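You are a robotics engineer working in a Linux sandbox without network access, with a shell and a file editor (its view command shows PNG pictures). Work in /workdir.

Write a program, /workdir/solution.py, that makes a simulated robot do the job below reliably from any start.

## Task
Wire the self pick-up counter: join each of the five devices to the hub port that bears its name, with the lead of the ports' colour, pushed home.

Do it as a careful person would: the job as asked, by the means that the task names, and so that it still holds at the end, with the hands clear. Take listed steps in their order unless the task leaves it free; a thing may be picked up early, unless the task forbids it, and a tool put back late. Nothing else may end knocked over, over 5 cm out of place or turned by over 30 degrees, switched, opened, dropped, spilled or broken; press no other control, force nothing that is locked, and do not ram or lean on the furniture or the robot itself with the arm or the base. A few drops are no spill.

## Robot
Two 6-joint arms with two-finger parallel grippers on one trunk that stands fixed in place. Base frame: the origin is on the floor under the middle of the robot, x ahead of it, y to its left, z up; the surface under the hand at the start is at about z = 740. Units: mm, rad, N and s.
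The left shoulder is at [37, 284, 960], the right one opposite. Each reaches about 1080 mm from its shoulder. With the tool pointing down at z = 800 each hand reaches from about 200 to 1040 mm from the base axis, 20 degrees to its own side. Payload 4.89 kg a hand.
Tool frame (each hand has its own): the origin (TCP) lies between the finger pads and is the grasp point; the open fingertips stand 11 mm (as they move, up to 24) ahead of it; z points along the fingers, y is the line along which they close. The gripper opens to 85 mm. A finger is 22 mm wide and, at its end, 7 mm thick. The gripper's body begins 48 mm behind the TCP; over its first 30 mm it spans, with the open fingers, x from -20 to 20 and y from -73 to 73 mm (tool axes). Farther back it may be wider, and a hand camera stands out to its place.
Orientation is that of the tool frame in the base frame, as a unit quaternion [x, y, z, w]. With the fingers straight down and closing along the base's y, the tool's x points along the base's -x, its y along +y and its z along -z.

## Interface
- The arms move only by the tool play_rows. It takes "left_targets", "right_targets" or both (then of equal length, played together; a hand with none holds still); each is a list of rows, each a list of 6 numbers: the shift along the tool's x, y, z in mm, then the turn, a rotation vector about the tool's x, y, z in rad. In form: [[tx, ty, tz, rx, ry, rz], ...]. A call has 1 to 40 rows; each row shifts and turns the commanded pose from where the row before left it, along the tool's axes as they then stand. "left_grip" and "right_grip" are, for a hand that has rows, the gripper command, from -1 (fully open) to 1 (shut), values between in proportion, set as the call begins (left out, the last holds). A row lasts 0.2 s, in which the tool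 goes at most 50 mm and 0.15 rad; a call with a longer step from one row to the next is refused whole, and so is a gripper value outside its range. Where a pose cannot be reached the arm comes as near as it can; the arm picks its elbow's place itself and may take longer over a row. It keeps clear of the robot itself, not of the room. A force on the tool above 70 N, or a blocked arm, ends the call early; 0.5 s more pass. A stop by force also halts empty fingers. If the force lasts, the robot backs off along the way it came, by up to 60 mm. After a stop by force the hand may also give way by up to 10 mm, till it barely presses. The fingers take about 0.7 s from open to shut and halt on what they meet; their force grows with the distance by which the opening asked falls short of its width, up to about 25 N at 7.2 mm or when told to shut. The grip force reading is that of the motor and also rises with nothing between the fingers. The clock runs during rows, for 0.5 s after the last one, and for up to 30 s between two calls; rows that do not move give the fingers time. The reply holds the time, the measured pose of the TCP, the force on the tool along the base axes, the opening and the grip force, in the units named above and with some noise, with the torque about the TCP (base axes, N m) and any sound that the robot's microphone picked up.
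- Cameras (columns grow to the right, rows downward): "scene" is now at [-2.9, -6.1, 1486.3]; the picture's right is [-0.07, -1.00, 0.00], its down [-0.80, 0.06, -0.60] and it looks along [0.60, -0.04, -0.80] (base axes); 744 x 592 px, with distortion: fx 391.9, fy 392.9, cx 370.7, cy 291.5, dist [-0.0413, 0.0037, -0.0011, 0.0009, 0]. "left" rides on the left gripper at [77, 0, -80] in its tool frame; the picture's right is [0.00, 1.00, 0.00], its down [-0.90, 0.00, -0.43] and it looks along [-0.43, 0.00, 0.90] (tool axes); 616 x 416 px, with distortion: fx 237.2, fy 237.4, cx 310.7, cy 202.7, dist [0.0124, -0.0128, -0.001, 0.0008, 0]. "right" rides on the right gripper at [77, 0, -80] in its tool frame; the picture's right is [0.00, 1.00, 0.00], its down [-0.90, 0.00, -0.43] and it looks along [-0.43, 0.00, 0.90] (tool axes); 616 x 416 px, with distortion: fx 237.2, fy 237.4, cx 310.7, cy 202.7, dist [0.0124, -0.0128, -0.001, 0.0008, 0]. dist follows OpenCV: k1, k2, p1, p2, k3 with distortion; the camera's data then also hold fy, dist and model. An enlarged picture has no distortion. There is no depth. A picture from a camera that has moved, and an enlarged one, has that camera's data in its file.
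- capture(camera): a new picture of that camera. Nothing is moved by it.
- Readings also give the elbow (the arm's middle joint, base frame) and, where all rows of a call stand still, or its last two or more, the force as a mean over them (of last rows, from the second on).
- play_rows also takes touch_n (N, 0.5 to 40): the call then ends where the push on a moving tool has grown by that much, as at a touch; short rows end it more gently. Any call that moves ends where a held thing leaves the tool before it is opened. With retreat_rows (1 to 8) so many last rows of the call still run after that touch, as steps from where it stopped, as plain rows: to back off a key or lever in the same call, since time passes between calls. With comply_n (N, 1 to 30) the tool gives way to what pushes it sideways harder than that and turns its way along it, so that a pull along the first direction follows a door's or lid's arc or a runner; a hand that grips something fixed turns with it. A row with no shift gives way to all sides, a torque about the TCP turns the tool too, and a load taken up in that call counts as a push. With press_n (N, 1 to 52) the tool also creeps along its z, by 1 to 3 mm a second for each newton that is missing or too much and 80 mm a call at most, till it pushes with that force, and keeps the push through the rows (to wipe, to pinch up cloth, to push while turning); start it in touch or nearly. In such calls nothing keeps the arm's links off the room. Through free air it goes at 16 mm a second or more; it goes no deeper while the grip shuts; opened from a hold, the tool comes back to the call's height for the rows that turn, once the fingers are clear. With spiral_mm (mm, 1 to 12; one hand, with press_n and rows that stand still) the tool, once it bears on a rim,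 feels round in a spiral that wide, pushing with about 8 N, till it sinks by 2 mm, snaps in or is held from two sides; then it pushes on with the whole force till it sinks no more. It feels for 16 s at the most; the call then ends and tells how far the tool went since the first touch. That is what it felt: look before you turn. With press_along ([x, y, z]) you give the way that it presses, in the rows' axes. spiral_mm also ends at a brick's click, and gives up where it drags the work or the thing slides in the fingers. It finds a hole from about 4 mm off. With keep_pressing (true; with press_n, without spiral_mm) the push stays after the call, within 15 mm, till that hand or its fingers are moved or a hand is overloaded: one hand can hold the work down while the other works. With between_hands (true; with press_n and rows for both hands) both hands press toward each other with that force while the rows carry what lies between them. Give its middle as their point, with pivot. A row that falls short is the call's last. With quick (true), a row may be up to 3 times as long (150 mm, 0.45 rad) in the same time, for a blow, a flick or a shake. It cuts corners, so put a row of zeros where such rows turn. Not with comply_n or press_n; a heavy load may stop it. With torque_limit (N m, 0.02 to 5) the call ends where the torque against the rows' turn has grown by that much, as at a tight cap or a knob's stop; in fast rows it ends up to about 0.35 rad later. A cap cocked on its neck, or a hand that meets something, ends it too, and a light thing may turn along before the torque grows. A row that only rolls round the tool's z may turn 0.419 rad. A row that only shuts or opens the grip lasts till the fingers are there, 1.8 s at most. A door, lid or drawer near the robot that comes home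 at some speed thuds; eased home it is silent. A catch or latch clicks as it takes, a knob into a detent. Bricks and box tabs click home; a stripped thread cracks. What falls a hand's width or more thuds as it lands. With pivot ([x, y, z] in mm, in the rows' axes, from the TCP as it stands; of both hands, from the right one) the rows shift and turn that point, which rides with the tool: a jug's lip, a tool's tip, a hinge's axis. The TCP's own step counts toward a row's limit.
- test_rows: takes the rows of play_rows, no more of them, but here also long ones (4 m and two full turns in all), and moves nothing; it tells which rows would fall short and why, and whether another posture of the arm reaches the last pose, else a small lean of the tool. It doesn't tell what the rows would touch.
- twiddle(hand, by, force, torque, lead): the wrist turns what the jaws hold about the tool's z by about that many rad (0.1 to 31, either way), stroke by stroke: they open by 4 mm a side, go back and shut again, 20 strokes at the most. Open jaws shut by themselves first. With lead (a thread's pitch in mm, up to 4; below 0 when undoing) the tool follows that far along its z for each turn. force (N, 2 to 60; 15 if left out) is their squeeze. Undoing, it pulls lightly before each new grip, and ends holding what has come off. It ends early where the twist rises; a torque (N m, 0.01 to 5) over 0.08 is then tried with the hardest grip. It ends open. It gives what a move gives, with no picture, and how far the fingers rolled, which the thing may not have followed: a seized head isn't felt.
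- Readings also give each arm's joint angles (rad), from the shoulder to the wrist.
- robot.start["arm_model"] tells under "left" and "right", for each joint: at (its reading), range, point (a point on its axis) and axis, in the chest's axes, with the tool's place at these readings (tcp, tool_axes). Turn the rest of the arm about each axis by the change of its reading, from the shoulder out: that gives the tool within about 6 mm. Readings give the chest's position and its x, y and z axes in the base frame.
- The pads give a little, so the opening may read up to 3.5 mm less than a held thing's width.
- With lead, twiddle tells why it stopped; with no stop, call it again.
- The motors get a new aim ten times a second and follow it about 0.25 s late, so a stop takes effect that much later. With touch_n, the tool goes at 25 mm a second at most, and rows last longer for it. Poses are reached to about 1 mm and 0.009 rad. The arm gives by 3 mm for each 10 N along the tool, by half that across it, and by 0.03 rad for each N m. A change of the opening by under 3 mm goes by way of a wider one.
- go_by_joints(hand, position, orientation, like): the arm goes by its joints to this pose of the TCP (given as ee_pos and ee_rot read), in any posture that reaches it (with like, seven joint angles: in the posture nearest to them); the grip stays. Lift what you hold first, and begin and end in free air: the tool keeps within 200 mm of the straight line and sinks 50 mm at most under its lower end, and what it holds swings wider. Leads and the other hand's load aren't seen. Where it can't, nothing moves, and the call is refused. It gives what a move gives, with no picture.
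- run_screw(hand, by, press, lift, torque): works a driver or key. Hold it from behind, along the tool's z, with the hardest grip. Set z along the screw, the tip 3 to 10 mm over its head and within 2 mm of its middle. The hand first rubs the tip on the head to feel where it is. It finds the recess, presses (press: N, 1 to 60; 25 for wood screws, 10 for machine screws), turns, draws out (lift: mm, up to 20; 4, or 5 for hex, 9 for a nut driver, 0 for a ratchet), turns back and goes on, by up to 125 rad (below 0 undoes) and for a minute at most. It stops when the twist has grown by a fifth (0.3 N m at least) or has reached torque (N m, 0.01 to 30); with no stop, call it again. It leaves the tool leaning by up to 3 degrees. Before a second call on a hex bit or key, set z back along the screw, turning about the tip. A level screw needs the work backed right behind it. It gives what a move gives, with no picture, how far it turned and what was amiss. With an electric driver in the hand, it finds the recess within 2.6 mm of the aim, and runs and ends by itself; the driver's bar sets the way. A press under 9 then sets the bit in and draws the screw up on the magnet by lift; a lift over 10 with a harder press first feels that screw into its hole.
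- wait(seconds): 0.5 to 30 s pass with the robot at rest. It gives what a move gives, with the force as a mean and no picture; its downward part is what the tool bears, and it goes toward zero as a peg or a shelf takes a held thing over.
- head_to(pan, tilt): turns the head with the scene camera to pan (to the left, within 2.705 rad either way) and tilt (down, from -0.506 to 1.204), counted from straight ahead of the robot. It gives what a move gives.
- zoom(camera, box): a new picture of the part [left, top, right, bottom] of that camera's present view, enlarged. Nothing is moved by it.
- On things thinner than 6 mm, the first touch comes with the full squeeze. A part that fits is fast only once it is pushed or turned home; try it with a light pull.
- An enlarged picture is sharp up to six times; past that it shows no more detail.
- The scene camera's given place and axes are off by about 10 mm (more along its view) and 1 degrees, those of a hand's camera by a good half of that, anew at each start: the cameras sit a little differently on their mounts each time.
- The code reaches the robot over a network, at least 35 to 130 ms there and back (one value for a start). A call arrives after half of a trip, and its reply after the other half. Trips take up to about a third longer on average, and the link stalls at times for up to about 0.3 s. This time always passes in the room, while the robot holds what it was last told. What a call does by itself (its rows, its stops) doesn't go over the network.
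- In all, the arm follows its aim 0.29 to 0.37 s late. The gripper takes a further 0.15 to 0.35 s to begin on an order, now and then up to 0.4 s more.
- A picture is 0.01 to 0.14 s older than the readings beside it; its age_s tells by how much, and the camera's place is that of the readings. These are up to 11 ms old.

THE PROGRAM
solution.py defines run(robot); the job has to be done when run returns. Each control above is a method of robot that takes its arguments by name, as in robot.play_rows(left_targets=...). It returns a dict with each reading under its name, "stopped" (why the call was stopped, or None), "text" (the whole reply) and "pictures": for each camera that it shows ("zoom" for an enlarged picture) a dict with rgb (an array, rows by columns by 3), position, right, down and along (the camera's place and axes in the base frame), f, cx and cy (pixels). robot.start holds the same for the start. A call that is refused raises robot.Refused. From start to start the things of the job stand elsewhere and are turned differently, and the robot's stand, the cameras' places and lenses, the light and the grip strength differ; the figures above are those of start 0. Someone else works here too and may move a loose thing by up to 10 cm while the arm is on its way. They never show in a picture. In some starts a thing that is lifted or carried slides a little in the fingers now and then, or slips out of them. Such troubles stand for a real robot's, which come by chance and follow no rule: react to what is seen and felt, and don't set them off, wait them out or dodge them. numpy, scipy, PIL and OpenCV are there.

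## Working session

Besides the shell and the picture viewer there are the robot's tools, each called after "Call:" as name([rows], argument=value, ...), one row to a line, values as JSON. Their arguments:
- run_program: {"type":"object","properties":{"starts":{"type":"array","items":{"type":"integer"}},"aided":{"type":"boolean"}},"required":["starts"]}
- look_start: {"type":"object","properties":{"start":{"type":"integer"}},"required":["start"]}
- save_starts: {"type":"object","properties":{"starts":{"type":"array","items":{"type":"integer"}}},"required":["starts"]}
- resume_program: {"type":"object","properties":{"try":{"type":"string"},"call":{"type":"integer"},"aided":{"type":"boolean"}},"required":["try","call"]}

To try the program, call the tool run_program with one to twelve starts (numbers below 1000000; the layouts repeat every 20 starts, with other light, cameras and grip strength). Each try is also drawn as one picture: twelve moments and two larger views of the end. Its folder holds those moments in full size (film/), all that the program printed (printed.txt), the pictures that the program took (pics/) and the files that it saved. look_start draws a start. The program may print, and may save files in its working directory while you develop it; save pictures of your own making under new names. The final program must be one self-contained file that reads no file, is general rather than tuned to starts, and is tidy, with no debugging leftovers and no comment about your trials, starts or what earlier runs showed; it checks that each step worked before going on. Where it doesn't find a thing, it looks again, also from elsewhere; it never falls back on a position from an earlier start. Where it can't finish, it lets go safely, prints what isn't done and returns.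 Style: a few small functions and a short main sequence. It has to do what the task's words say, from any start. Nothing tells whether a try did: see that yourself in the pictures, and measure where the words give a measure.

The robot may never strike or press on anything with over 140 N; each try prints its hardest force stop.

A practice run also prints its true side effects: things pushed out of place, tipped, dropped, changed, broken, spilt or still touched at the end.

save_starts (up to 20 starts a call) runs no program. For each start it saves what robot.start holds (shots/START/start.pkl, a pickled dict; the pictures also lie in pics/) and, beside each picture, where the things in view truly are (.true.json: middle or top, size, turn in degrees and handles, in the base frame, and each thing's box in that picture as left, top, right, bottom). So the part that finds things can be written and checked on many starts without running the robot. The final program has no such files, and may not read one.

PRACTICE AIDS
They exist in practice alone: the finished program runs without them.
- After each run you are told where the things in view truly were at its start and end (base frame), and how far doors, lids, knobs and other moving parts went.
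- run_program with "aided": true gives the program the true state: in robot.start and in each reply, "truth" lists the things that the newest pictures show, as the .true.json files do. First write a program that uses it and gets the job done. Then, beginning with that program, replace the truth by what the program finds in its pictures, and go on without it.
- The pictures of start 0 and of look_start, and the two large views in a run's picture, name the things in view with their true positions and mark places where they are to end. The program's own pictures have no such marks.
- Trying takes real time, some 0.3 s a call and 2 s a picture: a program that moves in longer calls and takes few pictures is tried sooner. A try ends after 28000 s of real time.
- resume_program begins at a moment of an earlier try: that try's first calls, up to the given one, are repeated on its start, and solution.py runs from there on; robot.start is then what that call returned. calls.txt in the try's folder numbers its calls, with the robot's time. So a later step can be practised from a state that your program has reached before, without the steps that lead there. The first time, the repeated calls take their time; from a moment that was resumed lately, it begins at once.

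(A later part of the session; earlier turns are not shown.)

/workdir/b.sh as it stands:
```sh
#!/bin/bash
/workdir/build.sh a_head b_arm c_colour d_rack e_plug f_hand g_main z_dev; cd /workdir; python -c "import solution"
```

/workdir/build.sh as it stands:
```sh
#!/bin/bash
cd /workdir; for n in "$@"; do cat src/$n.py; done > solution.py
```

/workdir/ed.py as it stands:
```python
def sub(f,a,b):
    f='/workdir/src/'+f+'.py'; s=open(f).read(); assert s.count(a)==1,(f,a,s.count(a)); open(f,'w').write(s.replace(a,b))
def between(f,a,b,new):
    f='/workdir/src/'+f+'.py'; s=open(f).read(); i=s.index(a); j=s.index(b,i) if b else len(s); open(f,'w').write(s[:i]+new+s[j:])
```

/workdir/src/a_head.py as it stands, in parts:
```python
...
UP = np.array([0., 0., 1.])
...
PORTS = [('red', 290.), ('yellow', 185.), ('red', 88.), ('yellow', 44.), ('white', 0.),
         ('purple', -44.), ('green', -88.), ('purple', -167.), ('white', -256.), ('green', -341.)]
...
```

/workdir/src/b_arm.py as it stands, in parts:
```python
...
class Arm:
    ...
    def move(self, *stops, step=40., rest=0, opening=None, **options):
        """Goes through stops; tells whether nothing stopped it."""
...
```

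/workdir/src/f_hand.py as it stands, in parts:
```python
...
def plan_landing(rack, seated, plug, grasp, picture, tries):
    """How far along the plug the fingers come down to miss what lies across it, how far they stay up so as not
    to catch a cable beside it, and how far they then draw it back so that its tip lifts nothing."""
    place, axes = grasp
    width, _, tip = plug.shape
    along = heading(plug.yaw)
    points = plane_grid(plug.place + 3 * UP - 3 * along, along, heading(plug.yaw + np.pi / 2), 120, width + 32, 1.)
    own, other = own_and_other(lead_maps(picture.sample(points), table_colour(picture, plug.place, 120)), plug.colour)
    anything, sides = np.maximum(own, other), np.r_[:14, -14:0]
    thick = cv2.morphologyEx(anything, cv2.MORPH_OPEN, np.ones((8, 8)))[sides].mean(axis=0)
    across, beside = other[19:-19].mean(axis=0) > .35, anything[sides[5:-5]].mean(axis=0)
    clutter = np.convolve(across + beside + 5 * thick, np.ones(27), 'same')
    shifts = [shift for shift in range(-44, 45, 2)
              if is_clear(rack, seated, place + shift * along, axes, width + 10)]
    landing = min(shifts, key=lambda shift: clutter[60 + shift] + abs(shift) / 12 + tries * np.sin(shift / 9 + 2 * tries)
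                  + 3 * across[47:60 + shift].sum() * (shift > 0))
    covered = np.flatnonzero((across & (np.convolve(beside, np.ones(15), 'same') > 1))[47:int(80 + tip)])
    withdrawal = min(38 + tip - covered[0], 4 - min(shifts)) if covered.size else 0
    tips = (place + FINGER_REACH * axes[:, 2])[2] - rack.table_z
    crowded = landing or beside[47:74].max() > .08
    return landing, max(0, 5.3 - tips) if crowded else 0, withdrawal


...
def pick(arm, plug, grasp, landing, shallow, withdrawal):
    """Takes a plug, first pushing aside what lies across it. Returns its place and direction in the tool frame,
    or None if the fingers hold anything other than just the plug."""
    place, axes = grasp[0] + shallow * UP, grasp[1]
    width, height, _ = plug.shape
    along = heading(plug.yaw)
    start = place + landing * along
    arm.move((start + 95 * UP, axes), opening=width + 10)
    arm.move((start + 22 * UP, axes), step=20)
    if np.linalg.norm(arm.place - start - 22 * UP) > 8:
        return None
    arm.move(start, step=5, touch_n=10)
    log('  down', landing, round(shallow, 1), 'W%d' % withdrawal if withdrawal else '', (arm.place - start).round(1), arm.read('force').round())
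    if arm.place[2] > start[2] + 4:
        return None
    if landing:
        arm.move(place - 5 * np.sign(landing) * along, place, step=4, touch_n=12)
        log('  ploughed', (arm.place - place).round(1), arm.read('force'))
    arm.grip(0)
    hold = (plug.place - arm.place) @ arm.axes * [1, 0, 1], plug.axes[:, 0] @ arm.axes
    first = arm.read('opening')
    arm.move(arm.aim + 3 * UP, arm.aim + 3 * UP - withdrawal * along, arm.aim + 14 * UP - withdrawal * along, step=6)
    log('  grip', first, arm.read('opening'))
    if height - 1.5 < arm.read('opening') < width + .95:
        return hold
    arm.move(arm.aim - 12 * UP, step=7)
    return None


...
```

```bash
cd /workdir && cat src/c_colour.py src/d_rack.py src/e_plug.py
```

```text
# ---------------------------------------------------------------- colours

# Each colour against the table top, as log(red / green) and log(blue / green).
TINTS = {'red': (.89, .05), 'yellow': (.11, -.92), 'purple': (.23, .77), 'green': (-.59, -.35)}


def table_colour(picture, middle, size=300):
    points = plane_grid(np.r_[middle[:2], TABLE_Z], heading(0), heading(np.pi / 2), .6 * size, size, 4)
    shown = picture.shows(points)
    return np.median(picture.sample(points)[shown] if shown.any() else picture.rgb.reshape(-1, 3), axis=0)


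def likeness(rgb, table, colour):
    """How much each pixel has of a colour: about 1 for the pure colour, 0 for any other."""
    ratio = np.log((rgb + 4) / (table + 4))
    red, blue = ratio[..., 0] - ratio[..., 1], ratio[..., 2] - ratio[..., 1]
    a, b = np.array(TINTS[colour]) / np.dot(TINTS[colour], TINTS[colour])
    return np.clip(red * a + blue * b - 1.2 * np.abs(red * b - blue * a), 0, 1).astype(np.float32)


def lead_maps(rgb, table):
    """For each lead, how far each pixel belongs to it. White is a little bluer than the table, and not dark."""
    maps = {colour: likeness(rgb, table, colour) for colour in TINTS}
    ratio = np.log((rgb + 4) / (table + 4))
    white = np.minimum.reduce([(ratio[..., 2] - ratio[..., 0] - .02) / .1, (ratio.mean(axis=-1) + .55) / .25,
                               (.22 - np.maximum.reduce([maps[c] for c in ('red', 'yellow', 'green')])) / .1,
                               (.3 - maps['purple']) / .1])
    lit = np.clip((ratio.max(axis=-1) + 1.4) / .3, 0, 1)
    maps = {colour: np.clip((match - .12) / .42, 0, 1) * lit for colour, match in maps.items()}
    return {**maps, 'white': np.clip(white, 0, 1).astype(np.float32)}


def own_and_other(maps, colour):
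    return maps[colour], np.maximum.reduce([match for other, match in maps.items() if other != colour])


# ---------------------------------------------------------------- the rack

class Rack:
    """The row of devices; its origin is the hub's middle port."""

    def __init__(self, pose):
        self.pose = np.array(pose, float)
        self.origin, self.yaw = self.pose[:3], self.pose[3]
        self.inward, self.left = heading(self.yaw), heading(self.yaw + np.pi / 2)
        self.table_z = self.origin[2] - PORT_RISE

    def point(self, out, along, rise):
        """The point that far out from the front, to the left of the origin, and over the table."""
        return self.origin - out * self.inward + along * self.left + (rise - PORT_RISE) * UP

    def port(self, index):
        return self.point(0, PORTS[index][1], PORT_RISE)

    def locate(self, point):
        """How far out from the front and how far to the left a point lies."""
        return (self.origin - point) @ self.inward, (point - self.origin) @ self.left


def spot_rack(picture):
    """Roughly finds the row of coloured ports in a wide picture, or returns None."""
    step, middle = 2., np.array([600., 0., TABLE_Z + PORT_RISE])
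    table = table_colour(picture, middle - [130, 0, 0])
    best = (0, None)
    for yaw in np.radians(np.arange(-15, 15.1, 1.5)):
        points = plane_grid(middle, heading(yaw + np.pi / 2), heading(yaw), 1400, 700, step)
        rgb = picture.sample(points)
        maps = {colour: cv2.blur(likeness(rgb, table, colour), (9, 7)) for colour in TINTS}
        score = np.mean([np.roll(np.minimum(cv2.dilate(maps[colour], np.ones((3, 5))), .25), -round(along / step), 1)
                         for colour, along in PORTS if colour in TINTS], axis=0)
        score = cv2.blur(score, (3, 3)) / .25
        if score.max() > best[0]:
            best = (score.max(), np.r_[points[np.unravel_index(score.argmax(), score.shape)], yaw])
    return Rack(best[1]) if best[0] > .62 else None


def port_by_colour(picture, rack, index):
    """The pixel at the middle of a port's plate, looked for widely by its colour."""
    points = plane_grid(rack.port(index), rack.left, UP, 76, 70, 1.)
    if PORTS[index][0] not in TINTS or picture.shows(points).mean() < .8:
        return None
    table = table_colour(picture, rack.point(100, PORTS[index][1], 0))
    match = np.minimum(likeness(picture.sample(points), table, PORTS[index][0]), .35) / .35
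    inner, outer = cv2.blur(match, (23, 19)), cv2.blur(match, (33, 29))
    score = cv2.GaussianBlur(2 * inner - outer, (0, 0), 1.5)
    return picture.project(points[np.unravel_index(score.argmax(), score.shape)]) if score.max() > .35 else None


def port_by_edges(picture, rack, index):
    """The pixel at the middle of a port's plate, measured closely by its four edges."""
    step, (width, height) = .2, PORT_PLATE
    points = plane_grid(rack.port(index), rack.left, UP, width + 9, height + 9, step)
    if not picture.shows(points).all():
        return None
    patch = cv2.GaussianBlur(picture.sample(points), (0, 0), 1.5)
    offsets = []
    for image, size, other in ((patch, width, height), (patch.transpose(1, 0, 2), height, width)):
        row, band = len(image) // 2, int((other / 2 - 5) / step)
        slope = np.linalg.norm(np.gradient(image[row - band:row + band + 1].mean(axis=0), axis=0), axis=1)
        places = (np.arange(len(slope)) - len(slope) // 2) * step
        shifts = np.arange(-3, 3.01, .05)
        low, high = (np.interp(shifts + sign * size / 2, places, slope) for sign in (-1, 1))
        fit = np.sqrt(low * high)
        if fit.max() < 1.2 or abs(shifts[fit.argmax()]) > 2.8:
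            return None
        weight = np.maximum(fit - .7 * fit.max(), 0) * (np.abs(shifts - shifts[fit.argmax()]) < 1)
        offsets.append(shifts @ weight / weight.sum())
    return picture.project(rack.port(index) + offsets[0] * rack.left + offsets[1] * UP)


def adjust(arms, views, rack, finder, tolerance):
    """Fits the rack's pose and both cameras' mounts to the ports seen; also returns the misfits."""
    seen = [(arm, picture, index, finder(picture, rack, index))
            for arm, picture in views for index in range(len(PORTS))]
    seen = [sight for sight in seen if sight[3] is not None]

    def apply(values):
        for number, arm in enumerate(arms):
            arm.mount = values[4 + 6 * number:10 + 6 * number]
        for arm, picture in views:
            picture.set_mount(arm.mount)
        return Rack(values[:4])

    def misfits(values):
        trial = apply(values)
        priors = [(arm.mount - arm.given_mount) / [30, 30, 30, .04, .04, .04] for arm in arms]
        priors.append([(trial.table_z - TABLE_Z) / 4])
        return np.concatenate([(picture.project(trial.port(index)) - pixel) / tolerance
                               for _, picture, index, pixel in seen] + priors)

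    fit = least_squares(misfits, np.concatenate([rack.pose] + [arm.mount for arm in arms]),
                        loss='soft_l1' if tolerance > 1 else 'cauchy', x_scale='jac')
    errors = np.hypot(*fit.fun[:2 * len(seen)].reshape(-1, 2).T) * tolerance
    return apply(fit.x), [(arm, index, error) for (arm, _, index, _), error in zip(seen, errors)]


def measure_rack(arms, rack):
    """Looks at the ports from several sides with each hand, which also calibrates the hands' cameras."""
    views = []
    for arm in arms:
        for along, azimuth, elevation, roll in ((250, .0, .75, .0), (140, .45, .6, -.25), (20, -.4, .65, .3),
                                                (0, .3, .5, .35), (100, -.1, .85, -.4)):
            target = rack.point(0, arm.side * along - 25, PORT_RISE - 12)
            arm.move(arm.viewpoint(target, rack.yaw + arm.side * azimuth, elevation, 215, arm.side * roll), rest=3)
            views.append((arm, arm.look((126, 10, 496, 260))))
        park(arm)
    for finder, tolerance in ((port_by_colour, 3), (port_by_colour, 3), (port_by_edges, 1), (port_by_edges, .5)):
        rack, misfits = adjust(arms, views, rack, finder, tolerance)
    good = min(sum(error < 1.5 for seer, _, error in misfits if seer is arm) for arm in arms)
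    log('rack', rack.pose.round(4), [arm.mount.round(4) for arm in arms], 'good', good, len(misfits),
        np.percentile([m[2] for m in misfits], [50, 90, 100]).round(2))
    return rack if good >= 10 else None


def park(arm):
    place = np.array([420., arm.side * 640, 1060])
    if np.linalg.norm(arm.place - place) > 20:
        arm.move((place, pointing_down(0)), opening=85)


def find_rack(robot, arms):
    """Finds the rack with the head's camera, looking again from other angles if need be, and measures it."""
    for arm in arms:
        park(arm)
    for angles in (None, (0., .85), (.25, 1.), (-.25, 1.)):
        if angles:
            robot.head_to(pan=angles[0], tilt=angles[1])
        data = robot.zoom(camera='scene', box=[110, 90, 634, 507])['pictures']['zoom']
        base = np.zeros(3), np.eye(3)
        rack = spot_rack(Picture(data, base, given_mount(data, *base)))
        rack = rack and measure_rack(arms, rack)
        if rack:
            return rack
    return None


# ---------------------------------------------------------------- loose plugs

class Plug:
    """A plug's pose: its block's middle, then yaw, pitch and roll. Its x axis points to the tip."""

    def __init__(self, colour, pose, doubt=0., cover=0.):
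        self.colour, self.shape, self.pose = colour, PLUGS[colour], np.array(pose, float)
        self.place, self.yaw = self.pose[:3], self.pose[3]
        self.axes = Rotation.from_euler('ZYX', self.pose[3:]).as_matrix()
        self.doubt, self.cover = doubt, cover


@lru_cache(maxsize=None)
def plug_parts(colour):
    """The corners of the convex parts that show a lead's colour: block, boot, cable stub, and a white one's tip."""
    width, height, tip = PLUGS[colour]
    signs = np.array(list(product((-1, 1), repeat=3)))
    ring = np.array([[0, np.cos(angle), np.sin(angle)] for angle in np.arange(8) * np.pi / 4])
    block = np.concatenate([signs * (np.array([BLOCK, width, height]) / 2 - ROUNDING * (1 - way / np.linalg.norm(way)))
                            for way in (signs[1:] + 1) / 2])
    boot = np.r_[3.8 * ring - [BLOCK / 2 - 2, 0, 0], 2.9 * ring - [BLOCK / 2 + BOOT, 0, 0]]
    stub = np.r_[2.2 * ring - [BLOCK / 2 + BOOT - 2, 0, 0], 2.2 * ring - [BLOCK / 2 + BOOT + 5, 0, 0]]
    blade = signs * [tip / 2 + 1, 4, 1.5] + [BLOCK / 2 + tip / 2 - 1, 0, 0]
    return [block, boot, stub] + [blade] * (colour == 'white')


def outside(corners, pixels):
    """How far pixels lie outside the convex hull of corners; below zero within it."""
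    hull = corners[cv2.convexHull(corners.astype(np.float32), returnPoints=False)[:, 0]]
    normals = (np.roll(hull, -1, axis=0) - hull)[:, ::-1] * [1, -1]
    normals /= np.linalg.norm(normals, axis=1, keepdims=True) + 1e-9
    return (pixels @ normals.T - (hull * normals).sum(axis=1)).max(axis=-1)


@lru_cache(maxsize=None)
def plug_templates(colour, step):
    """For each of YAWS, weights for the inside of a plug seen from above, its block alone, and the ring around it."""
    masks = []
    for yaw in YAWS:
        grid = plane_grid(np.zeros(3), heading(0), heading(np.pi / 2), 63, 63, step).reshape(-1, 3) @ turn(UP, yaw)
        distances = [outside(part[:, :2], grid[:, :2]) for part in plug_parts(colour)]
        nearest = np.min(distances, axis=0)
        masks.append([nearest < -.5, distances[0] < -1, (nearest > 2) & (nearest < 7) & (grid[:, 0] > -26)])
    return (masks / np.sum(masks, axis=2, keepdims=True)).astype(np.float32).transpose(1, 2, 0)


def seated_plug(rack, index):
    return Plug(PORTS[index][0], np.r_[rack.point(BLOCK / 2, PORTS[index][1], PORT_RISE), rack.yaw, 0, 0])


def spot_plugs(picture, rack, middle, size, colours, seated):
    """Roughly finds the loose plugs in a square around middle, the surest first."""
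    step, reach = 1.5, 21
    points = plane_grid(np.r_[middle[:2], rack.table_z + 7], heading(0), heading(np.pi / 2), size, size, step)
    out, along = rack.locate(points)
    shown = picture.shows(points) & (out > 0)
    near = shown & (out < 70)
    for plug in (seated_plug(rack, index) for index in seated):
        corners = picture.project(plug.place + np.concatenate(plug_parts(plug.colour)) @ plug.axes.T)
        shown[near] &= outside(corners, picture.project(points[near])) > 2
    allowed = shown & (out > 14) & (out < MAT[0]) & (along > MAT[1]) & (along < MAT[2])
    maps = lead_maps(picture.sample(points), table_colour(picture, middle, .6 * size))
    plugs = []
    for colour in colours:
        own, other = (match * shown for match in own_and_other(maps, colour))
        cells = allowed & (cv2.blur(own, (9, 9)) > .25) & (cv2.blur(np.maximum(own, other), (7, 7)) > .6)
        own, other = (sliding_window_view(np.pad(match, reach), (2 * reach + 1,) * 2)[cells]
                      .reshape(-1, (2 * reach + 1) ** 2) for match in (own, np.minimum(other, 1 - own)))
        inner, block, ring = plug_templates(colour, step)
        scores, covers, places = (2 * own + other) @ inner - 1.5 * own @ ring - 1, other @ block, points[cells]
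        while scores.size and scores.max() > .3:
            cell, yaw = np.unravel_index(scores.argmax(), scores.shape)
            plugs.append(Plug(colour, np.r_[places[cell], YAWS[yaw], 0, 0], 1 - scores.max(), covers[cell, yaw]))
            scores[np.linalg.norm(places - places[cell], axis=1) < 22] = 0
    return sorted(plugs, key=lambda plug: plug.doubt)


def fit_plug(pictures, rack, rough):
    """Fits a plug's outline to pictures from two places; its doubt is the share of the outline that stays empty."""
    colour, (width, height, _) = rough.colour, rough.shape

    def patches(step):
        for picture in pictures:
            points = plane_grid(rough.place, heading(rough.yaw), heading(rough.yaw + np.pi / 2), 64, 40, step)
            scale = picture.f / np.linalg.norm(rough.place - picture.place)
            rgb = picture.sample(points, cv2.GaussianBlur(picture.rgb, (0, 0), .4 * step * scale))
            own, other = own_and_other(lead_maps(rgb, table_colour(picture, rough.place, 120)), colour)
            yield picture, picture.project(points), own, 1 - cv2.dilate(other, np.ones((3, 3))), scale

    def misfits(pose, views, softness):
        plug, rows = Plug(colour, pose), []
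        parts = [plug.place + part @ plug.axes.T for part in plug_parts(colour)]
        if colour == 'white':  # its lower sides take on the table's tint
            parts[0][:, 2] = np.maximum(parts[0][:, 2], parts[0][:, 2].max() - WHITE_TOP)
        for picture, pixels, own, weight, scale in views:
            distance = np.min([outside(picture.project(part), pixels) for part in parts], axis=0)
            rows.append(((expit(-distance / scale / softness) - own) * weight).ravel())
        return np.concatenate(rows + [[(pose[2] - rack.table_z - height / 2) / 6, 3 * pose[4], np.sin(pose[5])]])

    def refine(pose, views, softness):
        return least_squares(misfits, pose, args=(views, softness), x_scale=[1, 1, 1, .05, .05, .1],
                             ftol=1e-3, max_nfev=25)

    coarse = list(patches(1.2))
    fits = [refine(rough.pose + [0, 0, 0, flip, 0, roll], coarse, .45) for flip in (0, np.pi) for roll in (.1, 1.4)]
    fit = refine(min(fits, key=lambda fit: fit.cost).x, list(patches(.5)), .25)
    return Plug(colour, fit.x, np.sum(np.maximum(fit.fun[:-3], 0) ** 2) * .5 ** 2 / (len(pictures) * BLOCK * width))


def spot_crossings(picture, rack, middle):
    """Pairs (upper, lower) of leads that cross: the upper one fills a gap between two pieces of the lower one."""
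    points = plane_grid(middle + 4 * UP, rack.left, rack.inward, 480, 270, 1.)
    maps = lead_maps(picture.sample(points), table_colour(picture, middle))
    lines = [cv2.line(np.zeros((41, 41), np.uint8), (0, 20 - rise), (40, 20 + rise), 1) for rise in range(-20, 21, 2)]

    def bridged(mask):
        return np.any([cv2.morphologyEx(np.uint8(mask), cv2.MORPH_CLOSE, line) for line in lines], axis=0)

    pairs = set()
    for lower, match in maps.items():
        mask = cv2.morphologyEx(np.uint8(match > .5), cv2.MORPH_OPEN, np.ones((2, 2)))
        _, labels, boxes, _ = cv2.connectedComponentsWithStats(mask)
        pieces = [labels == label for label in np.flatnonzero((boxes[:, 2] > 32) & (boxes[:, 4] > 150))[1:]]
        if len(pieces) > 1:
            gaps = bridged(np.any(pieces, axis=0)) & ~np.any([bridged(piece) for piece in pieces], axis=0)
            pairs |= {(upper, lower) for upper in maps if upper != lower and (maps[upper][gaps] > .5).sum() > 18}
    return pairs
```

```bash
cd /workdir && cat lg.py mo.py fin.py t17.py; ls runs | tail -30; python lg.py 023 | sed 's/ | err [^|]*//' | cut -c1-260 | head -90
```

```text
import sys,re,glob
# condensed view of a run's log: smooth attempts in one word, the others in full
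full='-a' in sys.argv
for pat in [a for a in sys.argv[1:] if a!='-a']:
  for f in sorted(glob.glob(f'/workdir/runs/{pat}*/log.txt')):
    print('\n==',f.split('/')[-2],end=' '); blocks=[]; last=''; gaps=[]
    for l in open(f):
        l=l.rstrip(); n,t=l.split('] ',1); t=re.sub(r'\s+',' ',t).strip().replace('[ ','[').replace(' ]',']')
        if t.startswith('rack'): print(t[t.index('good'):],end=' '); continue
        if t.startswith('SURVEY'): last=t; continue
        if t.startswith('GAPS'): last+=' '+t; gaps.append(t); continue
        if t.startswith('before') or t.startswith('STOP') and 'it sank and bears' in t: continue
        t=t.replace("['heard: snap']",'SNAP').replace('doubt ','d').replace(' tries ',' t').replace(' slack ',' s')
        t=re.sub(r'; the commanded pose.*','',t)
        if t.startswith('PLUG'): blocks.append([n+'] '+t[5:]]); continue
        if t.startswith(('push','spiral','raked','ploughed')): t=re.sub(r'\] \[[^\]]*\]',']',t,count=1)
        if not blocks: blocks.append(['pre'])
        blocks[-1].append(t)
    for b in blocks:
        s=' | '.join(b); words=[t.split()[0] for t in b[1:]]
        if not full and ('SNAP' in s or words[-1:]==['raked']) and set(words)<={'fit','down','grip','push','rake','raked','ploughed','pressed'}:
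            h=b[0].split(); print(h[0]+h[1][0]+('R' if 'rake' in words else '')+('P' if 'ploughed' in words else '')+('D' if "'D'" in b[0] else ''),end=' ')
        else: print('\n'+s)
    if '0, 1, 2, 3, 4, 5, 6, 7, 8, 9' not in last: print('\n'+last)
    print('\n',*gaps)
from t13 import *
# mo.py cols step run k k ... : mosaics of the surveys at/after those calls (-1 last, a all)
ims=[]
for a in sys.argv[3:]:
    if 'start' in a: run=a; rack,S=surveys(run); continue
    sel=S if a=='a' else [S[-1]] if a=='-1' else [s for s in S if int(a.split(':')[0])<=s[0]+2<=int(a.split(':')[1])] if ':' in a else [next(s for s in S if s[0]+2>=int(a))]
    for i,p in sel:
        im=mosaic(rack,p,float(sys.argv[2])); cv2.putText(im,f'{run} {i+2}',(4,im.shape[0]-6),0,.5,(0,255,255),1); ims.append(im)
mont('tmp/a.png',ims,int(sys.argv[1]),1.0)
from t13 import *
ims=[]
for pat in sys.argv[1:]:
  for d in sorted(glob.glob(f'runs/{pat}*')):
    run=d.split('/')[1]; rack,S=surveys(run); S=[s for s in S if rack.locate(s[1][0].place)[0]>120]
    im=mosaic(rack,S[-1][1],1.6); cv2.putText(im,run,(4,im.shape[0]-6),0,.5,(0,255,255),1); ims.append(im)
mont('tmp/a.png',ims,3,1.0)
from t13 import *
# t17.py run:call ... : the inspection from above after that PLUG call, rectified on the table
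ims=[]
for a in sys.argv[1:]:
    run,k=a.split(':'); C=calls(run); pose,mounts=load(f'runs/{run}/calib.pkl'); rack=Rack(pose); k=int(k)
    import re
    l=next(l for l in open(f'runs/{run}/log.txt') if l.startswith(f'[{k}] PLUG')); o,s=map(float,re.findall(r'-?\d+\.',l.split('tries')[0])[:2])
    Z=[i for i in range(k,k+8) if C[i][0]=='zoom'][:2]
    p=pic(C,Z[1],mounts)[0]; pts=plane_grid(rack.point(o,s,5),-rack.left,-rack.inward,170,130,.5)
    im=np.clip(p.sample(pts)*140/table_colour(p,rack.point(o,s,0),120).mean(),0,255).astype(np.uint8)[...,::-1].copy()
    cv2.putText(im,a,(4,14),0,.5,(0,255,255),1); ims.append(im)
mont('tmp/a.png',ims,5,1.0)
015_start1
016_start1
017_start0
017_start12
017_start13
017_start3
017_start4
017_start5
017_start7
017_start8
018_start6
019_start7
020_start3
020_start4
020_start5
021_start2
022_start0
022_start10
022_start12
022_start13
022_start7
022_start8
023_start1
023_start10
023_start11
023_start14
023_start16
023_start18
023_start2
023_start9

== 023_start1 good 17 35 [0.21 0.45 0.68] [31]y [53]yP [75]r [97]rP [119]p [140]p [161]g 
[182] green [172. 8.] t0 ('left', 0.0, 6, '') | fit [171.5 6.4] z5.3 ypr [87. 0. -4.] d0.12/0.005| down -32 3.5 W48 [1. -0.3 0.9] [0. -0. -0.] | ploughed [0.5 0.1 -0.1] | grip 2.6 2.6
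[201]gP [224]w [245]w 
 GAPS [0.4 1.2 0.4 0.8 0.8 0. 0.4 0. 0. -0.4]

== 023_start10 good 15 31 [0.28 0.4 0.55] [31]y [53]yP [76]r [98]rP [121]wP [144]wP 
[167] purple [148. -339.] t0 ('right', 0.3, 7, '') | SHORT n: row 11 (row 11: the arm would meet the robot's body; short by 4.0 mm and 0.017 rad) | fit [149.2 -338.5] z4.6 ypr [-96. -1. 9.] d0.07/0.004| down 0 0 [-0.5 -0.4 -0.7] [-0. 0. 0.] | grip 17.0 17.0 | 
[188]pP [210]gP [232]g 
 GAPS [-0.8 -0.4 -0.4 0. 0. -0.8 -0.8 -0.8 -0.4 -0.4]

== 023_start11 good 15 35 [0.18 0.37 0.63] [31]y [53]yP [75]r [97]rP [119]w [140]w 
[161] purple [94. -341.] t0 ('right', 0.0, 7, '') | fit [92.9 -340.4] z5.3 ypr [-88. -1. 6.] d0.02/0.004| down 0 0 [0.2 0.2 -0.2] [0. 0. -1.] | grip 17.2 17.2 | STOP stopped in row 8 (right hand): the held thing left the tool
[179]p 
[200] purple [133. -63.] t0 ('right', 0.0, 5, '') | fit [132.3 -61.4] z4.9 ypr [72. -1. 4.] d0.01/0.003| down 0 0 [-0.4 0.8 -0.8] [0. 0. 1.] | grip 16.9 16.9 | STOP stopped in row 9 (right hand): the held thing left the tool
[218]p [240]g [261]g 
 GAPS [0. 0.4 0. 0.4 0.4 0.8 0.4 0.8 0.8 0.4]

== 023_start14 good 15 35 [0.17 0.55 0.77] [31]y [53]y [72]rR [87]r [109]rP [131]w [152]w [173]p [194]p [215]g 
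[236] green [183. 59.] t0 ('left', 0.0, 6, '') | fit [182.4 58.9] z6.1 ypr [71. -0. -5.] d0.12/0.005| down -28 2.8 W48 [-0.2 -0.8 0.5] [-1. -1. 0.] | ploughed [-0.8 -0.7 0.2] | STOP stopped in row 3 (left hand): the held thing left the tool | grip 0.0 0.0

[255] green [169. 82.] t1 ('left', 0.0, 6, '') | fit [168.9 80.9] z7.5 ypr [74. -0. -2.] d0.16/0.006| down -32 1.3 W48 [-0.2 0.2 0.6] [-1. -0. 0.] | ploughed [-0.6 -0.1 0.6] | STOP stopped in row 3 (left hand): the held thing left the tool | grip 0.0 0.0
[274]gP 
 GAPS [-0.4 -0.4 -0.8 -0.8 0.4 0.8 0.8 1.2 0.8 0.4]

== 023_start16 good 16 36 [0.21 0.34 0.6] [31]yP [54]yP 
[76] red [127. 335.] t0 ('left', 0.0, 0, '') | SHORT n: row 13 (row 13: the arm would meet the robot's body; short by 5.0 mm and 0.035 rad) | fit [126.9 333.8] z6.4 ypr [96. 0. -2.] d0.07/0.009| down 0 0 [0.7 -0.4 -0.4] [-0. -1. -1.] | grip 12.1 12.1 | push [0
[98]rP 
[122] green [217. -359.] t0 ('right', 0.5, 9, '') | SHORT n: row 3 (row 3: the arm would meet the robot's body; short by 19.0 mm and 0.0 rad) | fit [215.6 -355.7] z6.0 ypr [-99. 1. 1.] d0.03/0.011| down 0 0 [-0.5 1.7 0.5] [-1. -0. 0.] | grip 11.1 10.7 | SHORT 
[144]pP [167]p 
[188] green [94. -375.] t0 ('right', 0.0, 9, '') | fit [95.5 -374.9] z6.5 ypr [9. -0. 2.] d0.00/0.012| down 0 0 [-0.4 0.1 -0.1] [-1. -0. 0.] | grip 11.3 11.3 | push [-11.6 0. 0.8] | spiral [1.2 -0.1 1.6] SNAP
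[211]g [238]wR [258]wR [270]wP [292]w 
 GAPS [0. 0.4 -0.4 0. 0.8 0. 0. 0. 0.4 0.]

== 023_start18 good 18 38 [0.27 0.42 0.64] [31]y [53]yP [75]r 
[97] red [78. 110.] t0 ('left', 0.0, 2, '') | fit [78.7 110.1] z5.8 ypr [-75. 1. 3.] d0.06/0.003| down -22 3.2 [-0.9 0.2 1.1] [-1. -0. 0.] | ploughed [0.5 1.5 0.6] | grip 0.0 0.0
[116]r [137]g 
[158] green [141. 8.] t0 ('left', 0.0, 6, '') | fit [141. 6.7] z7.5 ypr [86. -1. 0.] d0.18/0.008| down -28 1.3 W48 [0.4 -0.4 -0.4] [0. 0. 0.] | ploughed [1. 0.6 0.6] | grip 0.3 0.3
[177]gP [199]w [220]w [241]p [263]p 
 GAPS [-1.2 -0.8 -0.8 -0.4 0. -0.8 -1.2 -0.8 -0.4 -1.2]

== 023_start2 good 15 37 [0.23 0.75 0.93] [31]y [53]y [74]r [96]r [117]p [138]p [159]g [180]g [201]w [222]w 
 GAPS [-1.2 -0.8 -1.2 -1.2 -0.8 0. 0. -0.4 0. -0.4]

== 023_start9 good 19 38 [0.32 0.71 1.07] [31]y [53]yP [75]r [97]rP [119]p [140]p [161]w [182]w [203]g 
[224] green [181. 48.] t0 ('left', 0.0, 6, '') | fit [181.3 48.6] z4.9 ypr [80. -1. 86.] d0.10/0.004| down -30 3.4 W48 [0.2 -0.1 0.9] [-0. -0. -1.] | ploughed [0.4 0.5 -0.3] | play_rows ['heard: thud'] | grip 0.2 0.2
[243]gP 
 GAPS [-1.2 0. -0.8 0. 0. 0.4 0. 0.4 0. -0.4]
```

```bash
cd /workdir && cp -r src tmp/src_023 && python - <<'E'
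from ed import *
sub('f_hand','''    landing = min(shifts, key=lambda shift: clutter[60 + shift] + abs(shift) / 12 + tries * np.sin(shift / 9 + 2 * tries)
                  + 3 * across[47:60 + shift].sum() * (shift > 0))
''','''    second = any(PORTS[index][0] == plug.colour for index in seated)

    def cost(shift):
        trapped = 6 * across[27:71 + shift].sum() if second else 3 * across[47:60 + shift].sum() * (shift > 0)
        return clutter[60 + shift] + trapped + abs(shift) / 12 + tries * np.sin(shift / 9 + 2 * tries)

    landing = min(shifts, key=cost)
''')
sub('f_hand','''    covered = np.flatnonzero((across & (np.convolve(beside, np.ones(15), 'same') > 1))[47:int(80 + tip)])
    withdrawal = min(38 + tip - covered[0], 4 - min(shifts)) if covered.size else 0
''','''    covered = np.flatnonzero(across & (np.convolve(beside, np.ones(15), 'same') > 1))
    covered = covered[(covered >= min(47, 60 + landing)) & (covered < 80 + tip)]
    withdrawal = min(85 + tip - covered[0], 4 - min(shifts)) if covered.size else 0
''')
sub('f_hand','''        arm.move(place - 5 * np.sign(landing) * along, place, step=4, touch_n=12)
''','''        lift = 3.5 * UP * (landing < 0 < withdrawal)
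        arm.move(start + .4 * (place - start) + lift, place - 5 * np.sign(landing) * along + lift, place,
                 step=4, touch_n=12)
''')
E
./b.sh
```

```text
(no output)
```

Call:
run_program(starts=[9,14,1,18,6,15,17,19], aided=true)

```text
start 9: the program ran to its end; ended at 555 s after 288 calls; force stops 0; side effects: none; picture: runs/024_start9/film.png
truly, at the start (base frame, mm): red lead middle [555.0, 50.0, 743.0]; red plug middle [524.0, 299.0, 746.0], turned 7.0 degrees; red plug middle [588.0, -200.0, 746.0], turned -173.0 degrees; purple lead middle [494.0, -122.0, 742.0]; purple plug middle [519.0, 109.0, 745.0], turned -6.0 degrees; purple plug middle [470.0, -352.0, 745.0], turned 174.0 degrees; yellow lead middle [459.0, 97.0, 743.0]; yellow plug middle [432.0, 339.0, 746.0], turned 6.0 degrees; yellow plug middle [481.0, -145.0, 746.0], turned -174.0 degrees; green lead middle [412.0, -57.0, 742.0]; green plug middle [434.0, 199.0, 745.0], turned 10.0 degrees; green plug middle [389.0, -314.0, 745.0], turned -179.0 degrees; white lead middle [403.0, 8.0, 743.0]; white plug middle [378.0, 266.0, 745.0], turned 6.0 degrees; white plug middle [452.0, -248.0, 745.0], turned -172.0 degrees; battery middle [511.0, -467.0, 767.0], turned -90.0 degrees
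truly, at the end (base frame, mm): red lead middle [488.0, 216.0, 755.0]; red plug middle [612.0, 315.0, 775.0], turned -90.0 degrees; red plug middle [612.0, 113.0, 775.0], turned -90.0 degrees; purple lead middle [494.0, -75.0, 756.0]; purple plug middle [611.0, -19.0, 775.0], turned -90.0 degrees; purple plug middle [611.0, -142.0, 775.0], turned -90.0 degrees; yellow lead middle [486.0, 138.0, 757.0]; yellow plug middle [614.0, 210.0, 775.0], turned -90.0 degrees; yellow plug middle [614.0, 69.0, 775.0], turned -90.0 degrees; green lead middle [486.0, -193.0, 756.0]; green plug middle [614.0, -63.0, 775.0], turned -90.0 degrees; green plug middle [614.0, -316.0, 775.0], turned -90.0 degrees; white lead middle [489.0, -102.0, 756.0]; white plug middle [610.0, 25.0, 775.0], turned -90.0 degrees; white plug middle [610.0, -231.0, 775.0], turned -90.0 degrees; tag barrel middle [421.0, -623.0, 772.0], turned -90.0 degrees
All five leads are plugged in.

start 14: the program ran to its end; ended at 696 s after 351 calls; force stops 1, the hardest at 70 N; side effects: none; picture: runs/024_start14/film.png
truly, at the start (base frame, mm): red lead middle [516.0, 143.0, 743.0]; red plug middle [537.0, 394.0, 746.0], turned -5.0 degrees; red plug middle [496.0, -108.0, 746.0], turned 175.0 degrees; purple lead middle [473.0, 21.0, 743.0]; purple plug middle [451.0, 252.0, 747.0], turned 5.0 degrees; purple plug middle [499.0, -209.0, 745.0], turned -174.0 degrees; yellow lead middle [438.0, 215.0, 743.0]; yellow plug middle [476.0, 455.0, 746.0], turned -9.0 degrees; yellow plug middle [403.0, -26.0, 746.0], turned 177.0 degrees; green lead middle [380.0, 63.0, 742.0]; green plug middle [397.0, 325.0, 745.0], turned -3.0 degrees; green plug middle [361.0, -198.0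, 745.0], turned 178.0 degrees; white lead middle [358.0, 102.0, 743.0]; white plug middle [321.0, 359.0, 745.0], turned 10.0 degrees; white plug middle [419.0, -150.0, 745.0], turned -167.0 degrees; battery middle [461.0, -367.0, 767.0], turned -90.0 degrees
truly, at the end (base frame, mm): red lead middle [439.0, 313.0, 753.0]; red plug middle [562.0, 415.0, 775.0], turned -89.0 degrees; red plug middle [562.0, 213.0, 774.0], turned -90.0 degrees; purple lead middle [444.0, 20.0, 756.0]; purple plug middle [561.0, 81.0, 775.0], turned -90.0 degrees; purple plug middle [561.0, -42.0, 775.0], turned -90.0 degrees; yellow lead middle [437.0, 244.0, 756.0]; yellow plug middle [564.0, 310.0, 775.0], turned -90.0 degrees; yellow plug middle [564.0, 169.0, 775.0], turned -90.0 degrees; green lead middle [437.0, -93.0, 754.0]; green plug middle [564.0, 37.0, 775.0], turned -90.0 degrees; green plug middle [564.0, -216.0, 775.0], turned -90.0 degrees; white lead middle [438.0, -5.0, 756.0]; white plug middle [560.0, 125.0, 774.0], turned -90.0 degrees; white plug middle [560.0, -131.0, 775.0], turned -90.0 degrees; battery middle [461.0, -523.0, 767.0], turned -90.0 degrees
All five leads are plugged in.

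start 1: the program ran to its end; ended at 775 s after 377 calls; force stops 0; side effects: none; picture: runs/024_start1/film.png
truly, at the start (base frame, mm): red lead middle [489.0, 75.0, 743.0]; red plug middle [480.0, 327.0, 746.0], turned 1.0 degrees; red plug middle [501.0, -177.0, 746.0], turned 178.0 degrees; purple lead middle [443.0, -72.0, 742.0]; purple plug middle [431.0, 160.0, 745.0], turned 4.0 degrees; purple plug middle [457.0, -303.0, 745.0], turned -177.0 degrees; yellow lead middle [451.0, 135.0, 743.0]; yellow plug middle [419.0, 376.0, 746.0], turned 7.0 degrees; yellow plug middle [467.0, -107.0, 746.0], turned 179.0 degrees; green lead middle [352.0, 66.0, 742.0]; green plug middle [331.0, 329.0, 745.0], turned 4.0 degrees; green plug middle [371.0, -197.0, 745.0], turned -176.0 degrees; white lead middle [273.0, -25.0, 742.0]; white plug middle [277.0, 235.0, 745.0], turned -1.0 degrees; white plug middle [271.0, -285.0, 745.0], turned 179.0 degrees
truly, at the end (base frame, mm): red lead middle [386.0, 266.0, 755.0]; red plug middle [512.0, 163.0, 775.0], turned -90.0 degrees; red plug middle [512.0, 365.0, 775.0], turned -90.0 degrees; purple lead middle [394.0, -24.0, 755.0]; purple plug middle [511.0, 31.0, 775.0], turned -90.0 degrees; purple plug middle [511.0, -92.0, 775.0], turned -90.0 degrees; yellow lead middle [386.0, 185.0, 755.0]; yellow plug middle [513.0, 260.0, 775.0], turned -90.0 degrees; yellow plug middle [513.0, 119.0, 775.0], turned -90.0 degrees; green lead middle [387.0, -140.0, 754.0]; green plug middle [514.0, -13.0, 775.0], turned -60.0 degrees; green plug middle [514.0, -266.0, 775.0], turned -90.0 degrees; white lead middle [388.0, -57.0, 758.0]; white plug middle [510.0, 75.0, 775.0], turned -90.0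 degrees; white plug middle [510.0, -181.0, 775.0], turned -90.0 degrees; battery middle [411.0, -573.0, 767.0], turned -90.0 degrees
All five leads are plugged in.

start 18: the program ran to its end; ended at 696 s after 347 calls; force stops 0; side effects: none; picture: runs/024_start18/film.png
truly, at the start (base frame, mm): red lead middle [608.0, 121.0, 743.0]; red plug middle [628.0, 370.0, 746.0], turned -6.0 degrees; red plug middle [592.0, -128.0, 746.0], turned 179.0 degrees; purple lead middle [608.0, 8.0, 742.0]; purple plug middle [642.0, 234.0, 745.0], turned -2.0 degrees; purple plug middle [548.0, -212.0, 745.0], turned 170.0 degrees; yellow lead middle [516.0, 148.0, 743.0]; yellow plug middle [515.0, 392.0, 746.0], turned 0.0 degrees; yellow plug middle [514.0, -95.0, 746.0], turned 180.0 degrees; green lead middle [503.0, -75.0, 742.0]; green plug middle [497.0, 190.0, 745.0], turned 1.0 degrees; green plug middle [507.0, -338.0, 745.0], turned -179.0 degrees; white lead middle [424.0, 81.0, 742.0]; white plug middle [417.0, 341.0, 745.0], turned 2.0 degrees; white plug middle [433.0, -179.0, 745.0], turned -178.0 degrees; battery middle [561.0, -417.0, 767.0], turned -90.0 degrees
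truly, at the end (base frame, mm): red lead middle [538.0, 268.0, 756.0]; red plug middle [662.0, 365.0, 775.0], turned -90.0 degrees; red plug middle [662.0, 163.0, 775.0], turned -90.0 degrees; purple lead middle [544.0, -28.0, 756.0]; purple plug middle [661.0, 31.0, 775.0], turned -90.0 degrees; purple plug middle [661.0, -92.0, 775.0], turned -90.0 degrees; yellow lead middle [537.0, 194.0, 755.0]; yellow plug middle [664.0, 260.0, 775.0], turned -90.0 degrees; yellow plug middle [664.0, 119.0, 775.0], turned -90.0 degrees; green lead middle [537.0, -143.0, 754.0]; green plug middle [664.0, -13.0, 775.0], turned -90.0 degrees; green plug middle [664.0, -266.0, 775.0], turned -90.0 degrees; white lead middle [538.0, -56.0, 757.0]; white plug middle [660.0, 75.0, 775.0], turned -90.0 degrees; white plug middle [660.0, -181.0, 775.0], turned -90.0 degrees; tag barrel middle [471.0, -573.0, 772.0], turned -90.0 degrees
All five leads are plugged in.

start 6: the program ran to its end; ended at 546 s after 272 calls; force stops 0; side effects: none; picture: runs/024_start6/film.png
truly, at the start (base frame, mm): red lead middle [599.0, 47.0, 743.0]; red plug middle [576.0, 296.0, 746.0], turned 3.0 degrees; red plug middle [592.0, -203.0, 746.0], turned 172.0 degrees; purple lead middle [633.0, -129.0, 742.0]; purple plug middle [638.0, 103.0, 745.0], turned -1.0 degrees; purple plug middle [629.0, -360.0, 745.0], turned 179.0 degrees; yellow lead middle [559.0, -35.0, 743.0]; yellow plug middle [514.0, 203.0, 746.0], turned 17.0 degrees; yellow plug middle [581.0, -277.0, 746.0], turned -178.0 degrees; green lead middle [445.0, -99.0, 742.0]; green plug middle [475.0, 163.0, 745.0], turned -7.0 degrees; green plug middle [415.0, -361.0, 745.0], turned 173.0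 degrees; white lead middle [433.0, 10.0, 742.0]; white plug middle [449.0, 270.0, 745.0], turned -3.0 degrees; white plug middle [419.0, -250.0, 745.0], turned 177.0 degrees; battery middle [561.0, -517.0, 767.0], turned -90.0 degrees
truly, at the end (base frame, mm): red lead middle [539.0, 171.0, 755.0]; red plug middle [662.0, 265.0, 775.0], turned -90.0 degrees; red plug middle [662.0, 63.0, 775.0], turned -90.0 degrees; purple lead middle [544.0, -129.0, 756.0]; purple plug middle [662.0, -69.0, 775.0], turned -90.0 degrees; purple plug middle [661.0, -192.0, 775.0], turned -90.0 degrees; yellow lead middle [536.0, 89.0, 756.0]; yellow plug middle [663.0, 160.0, 775.0], turned -90.0 degrees; yellow plug middle [663.0, 19.0, 775.0], turned -90.0 degrees; green lead middle [536.0, -243.0, 756.0]; green plug middle [664.0, -113.0, 775.0], turned -90.0 degrees; green plug middle [664.0, -366.0, 775.0], turned -90.0 degrees; white lead middle [540.0, -157.0, 756.0]; white plug middle [660.0, -25.0, 775.0], turned -90.0 degrees; white plug middle [660.0, -281.0, 775.0], turned -90.0 degrees; tag barrel middle [471.0, -621.0, 772.0], turned -90.0 degrees
All five leads are plugged in.

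start 15: the program ran to its end; ended at 518 s after 253 calls; force stops 0; side effects: none; picture: runs/024_start15/film.png
truly, at the start (base frame, mm): red lead middle [456.0, 149.0, 743.0]; red plug middle [437.0, 400.0, 746.0], turned 5.0 degrees; red plug middle [478.0, -102.0, 746.0], turned -175.0 degrees; purple lead middle [417.0, -34.0, 742.0]; purple plug middle [394.0, 197.0, 745.0], turned 6.0 degrees; purple plug middle [442.0, -263.0, 745.0], turned -174.0 degrees; yellow lead middle [352.0, 161.0, 743.0]; yellow plug middle [329.0, 403.0, 746.0], turned 5.0 degrees; yellow plug middle [373.0, -82.0, 746.0], turned -175.0 degrees; green lead middle [440.0, 70.0, 742.0]; green plug middle [418.0, 334.0, 745.0], turned 5.0 degrees; green plug middle [461.0, -192.0, 745.0], turned -175.0 degrees; white lead middle [274.0, 123.0, 742.0]; white plug middle [281.0, 383.0, 745.0], turned -1.0 degrees; white plug middle [268.0, -137.0, 745.0], turned 179.0 degrees; battery middle [411.0, -367.0, 767.0], turned -90.0 degrees
truly, at the end (base frame, mm): red lead middle [388.0, 323.0, 755.0]; red plug middle [512.0, 415.0, 775.0], turned -90.0 degrees; red plug middle [511.0, 213.0, 776.0], turned -90.0 degrees; purple lead middle [393.0, 18.0, 757.0]; purple plug middle [511.0, 81.0, 775.0], turned -90.0 degrees; purple plug middle [511.0, -42.0, 774.0], turned -90.0 degrees; yellow lead middle [386.0, 240.0, 756.0]; yellow plug middle [513.0, 310.0, 774.0], turned -90.0 degrees; yellow plug middle [514.0, 169.0, 775.0], turned -90.0 degrees; green lead middle [387.0, -89.0, 754.0]; green plug middle [514.0, 37.0, 775.0], turned -90.0 degrees; green plug middle [514.0, -216.0, 775.0], turned -90.0 degrees; white lead middle [388.0, -6.0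, 757.0]; white plug middle [510.0, 125.0, 775.0], turned -90.0 degrees; white plug middle [510.0, -131.0, 775.0], turned -90.0 degrees; battery middle [411.0, -523.0, 767.0], turned -90.0 degrees
All five leads are plugged in.

start 17: the program ran to its end; ended at 494 s after 248 calls; force stops 0; side effects: none; picture: runs/024_start17/film.png
truly, at the start (base frame, mm): red lead middle [501.0, -19.0, 743.0]; red plug middle [480.0, 232.0, 746.0], turned 11.0 degrees; red plug middle [516.0, -271.0, 746.0], turned -176.0 degrees; purple lead middle [427.0, -141.0, 742.0]; purple plug middle [437.0, 91.0, 745.0], turned -2.0 degrees; purple plug middle [417.0, -372.0, 745.0], turned 178.0 degrees; yellow lead middle [458.0, -11.0, 743.0]; yellow plug middle [433.0, 231.0, 746.0], turned 6.0 degrees; yellow plug middle [481.0, -254.0, 747.0], turned -173.0 degrees; green lead middle [476.0, -184.0, 742.0]; green plug middle [469.0, 78.0, 745.0], turned 3.0 degrees; green plug middle [478.0, -446.0, 745.0], turned 179.0 degrees; white lead middle [342.0, -32.0, 742.0]; white plug middle [338.0, 228.0, 745.0], turned 1.0 degrees; white plug middle [347.0, -292.0, 745.0], turned -179.0 degrees; battery middle [461.0, -517.0, 767.0], turned -90.0 degrees
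truly, at the end (base frame, mm): red lead middle [438.0, 167.0, 755.0]; red plug middle [562.0, 265.0, 775.0], turned -90.0 degrees; red plug middle [562.0, 63.0, 775.0], turned -90.0 degrees; purple lead middle [444.0, -137.0, 757.0]; purple plug middle [561.0, -69.0, 775.0], turned -90.0 degrees; purple plug middle [561.0, -192.0, 775.0], turned -90.0 degrees; yellow lead middle [436.0, 89.0, 756.0]; yellow plug middle [563.0, 160.0, 774.0], turned -90.0 degrees; yellow plug middle [564.0, 19.0, 775.0], turned -90.0 degrees; green lead middle [437.0, -240.0, 754.0]; green plug middle [564.0, -113.0, 775.0], turned -90.0 degrees; green plug middle [564.0, -366.0, 775.0], turned -90.0 degrees; white lead middle [438.0, -156.0, 758.0]; white plug middle [560.0, -25.0, 775.0], turned -90.0 degrees; white plug middle [560.0, -281.0, 775.0], turned -90.0 degrees; battery middle [461.0, -621.0, 767.0], turned -90.0 degrees
All five leads are plugged in.

start 19: the program ran to its end; ended at 525 s after 266 calls; force stops 0; side effects: none; picture: runs/024_start19/film.png
truly, at the start (base frame, mm): red lead middle [441.0, 156.0, 743.0]; red plug middle [404.0, 405.0, 746.0], turned 8.0 degrees; red plug middle [476.0, -94.0, 746.0], turned -172.0 degrees; purple lead middle [381.0, -25.0, 742.0]; purple plug middle [396.0, 206.0, 745.0], turned -5.0 degrees; purple plug middle [363.0, -255.0, 745.0], turned 175.0 degrees; yellow lead middle [433.0, 55.0, 743.0]; yellow plug middle [401.0, 296.0, 746.0], turned 11.0 degrees; yellow plug middle [452.0, -189.0, 746.0], turned -173.0 degrees; green lead middle [331.0, -81.0, 742.0]; green plug middle [311.0, 182.0, 745.0], turned 4.0 degrees; green plug middle [351.0, -345.0, 745.0], turned -173.0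 degrees; white lead middle [275.0, 140.0, 742.0]; white plug middle [278.0, 400.0, 745.0], turned -1.0 degrees; white plug middle [274.0, -120.0, 745.0], turned 179.0 degrees; battery middle [411.0, -417.0, 767.0], turned -90.0 degrees
truly, at the end (base frame, mm): red lead middle [389.0, 263.0, 755.0]; red plug middle [512.0, 365.0, 775.0], turned -90.0 degrees; red plug middle [512.0, 163.0, 775.0], turned -90.0 degrees; purple lead middle [393.0, -33.0, 757.0]; purple plug middle [511.0, 31.0, 775.0], turned -90.0 degrees; purple plug middle [511.0, -92.0, 775.0], turned -90.0 degrees; yellow lead middle [386.0, 187.0, 756.0]; yellow plug middle [513.0, 260.0, 775.0], turned -90.0 degrees; yellow plug middle [513.0, 119.0, 775.0], turned -90.0 degrees; green lead middle [386.0, -143.0, 756.0]; green plug middle [514.0, -13.0, 775.0], turned -90.0 degrees; green plug middle [514.0, -266.0, 775.0], turned -90.0 degrees; white lead middle [389.0, -55.0, 756.0]; white plug middle [510.0, 75.0, 775.0], turned -90.0 degrees; white plug middle [510.0, -181.0, 775.0], turned -90.0 degrees; battery middle [411.0, -573.0, 767.0], turned -90.0 degrees
All five leads are plugged in.
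```

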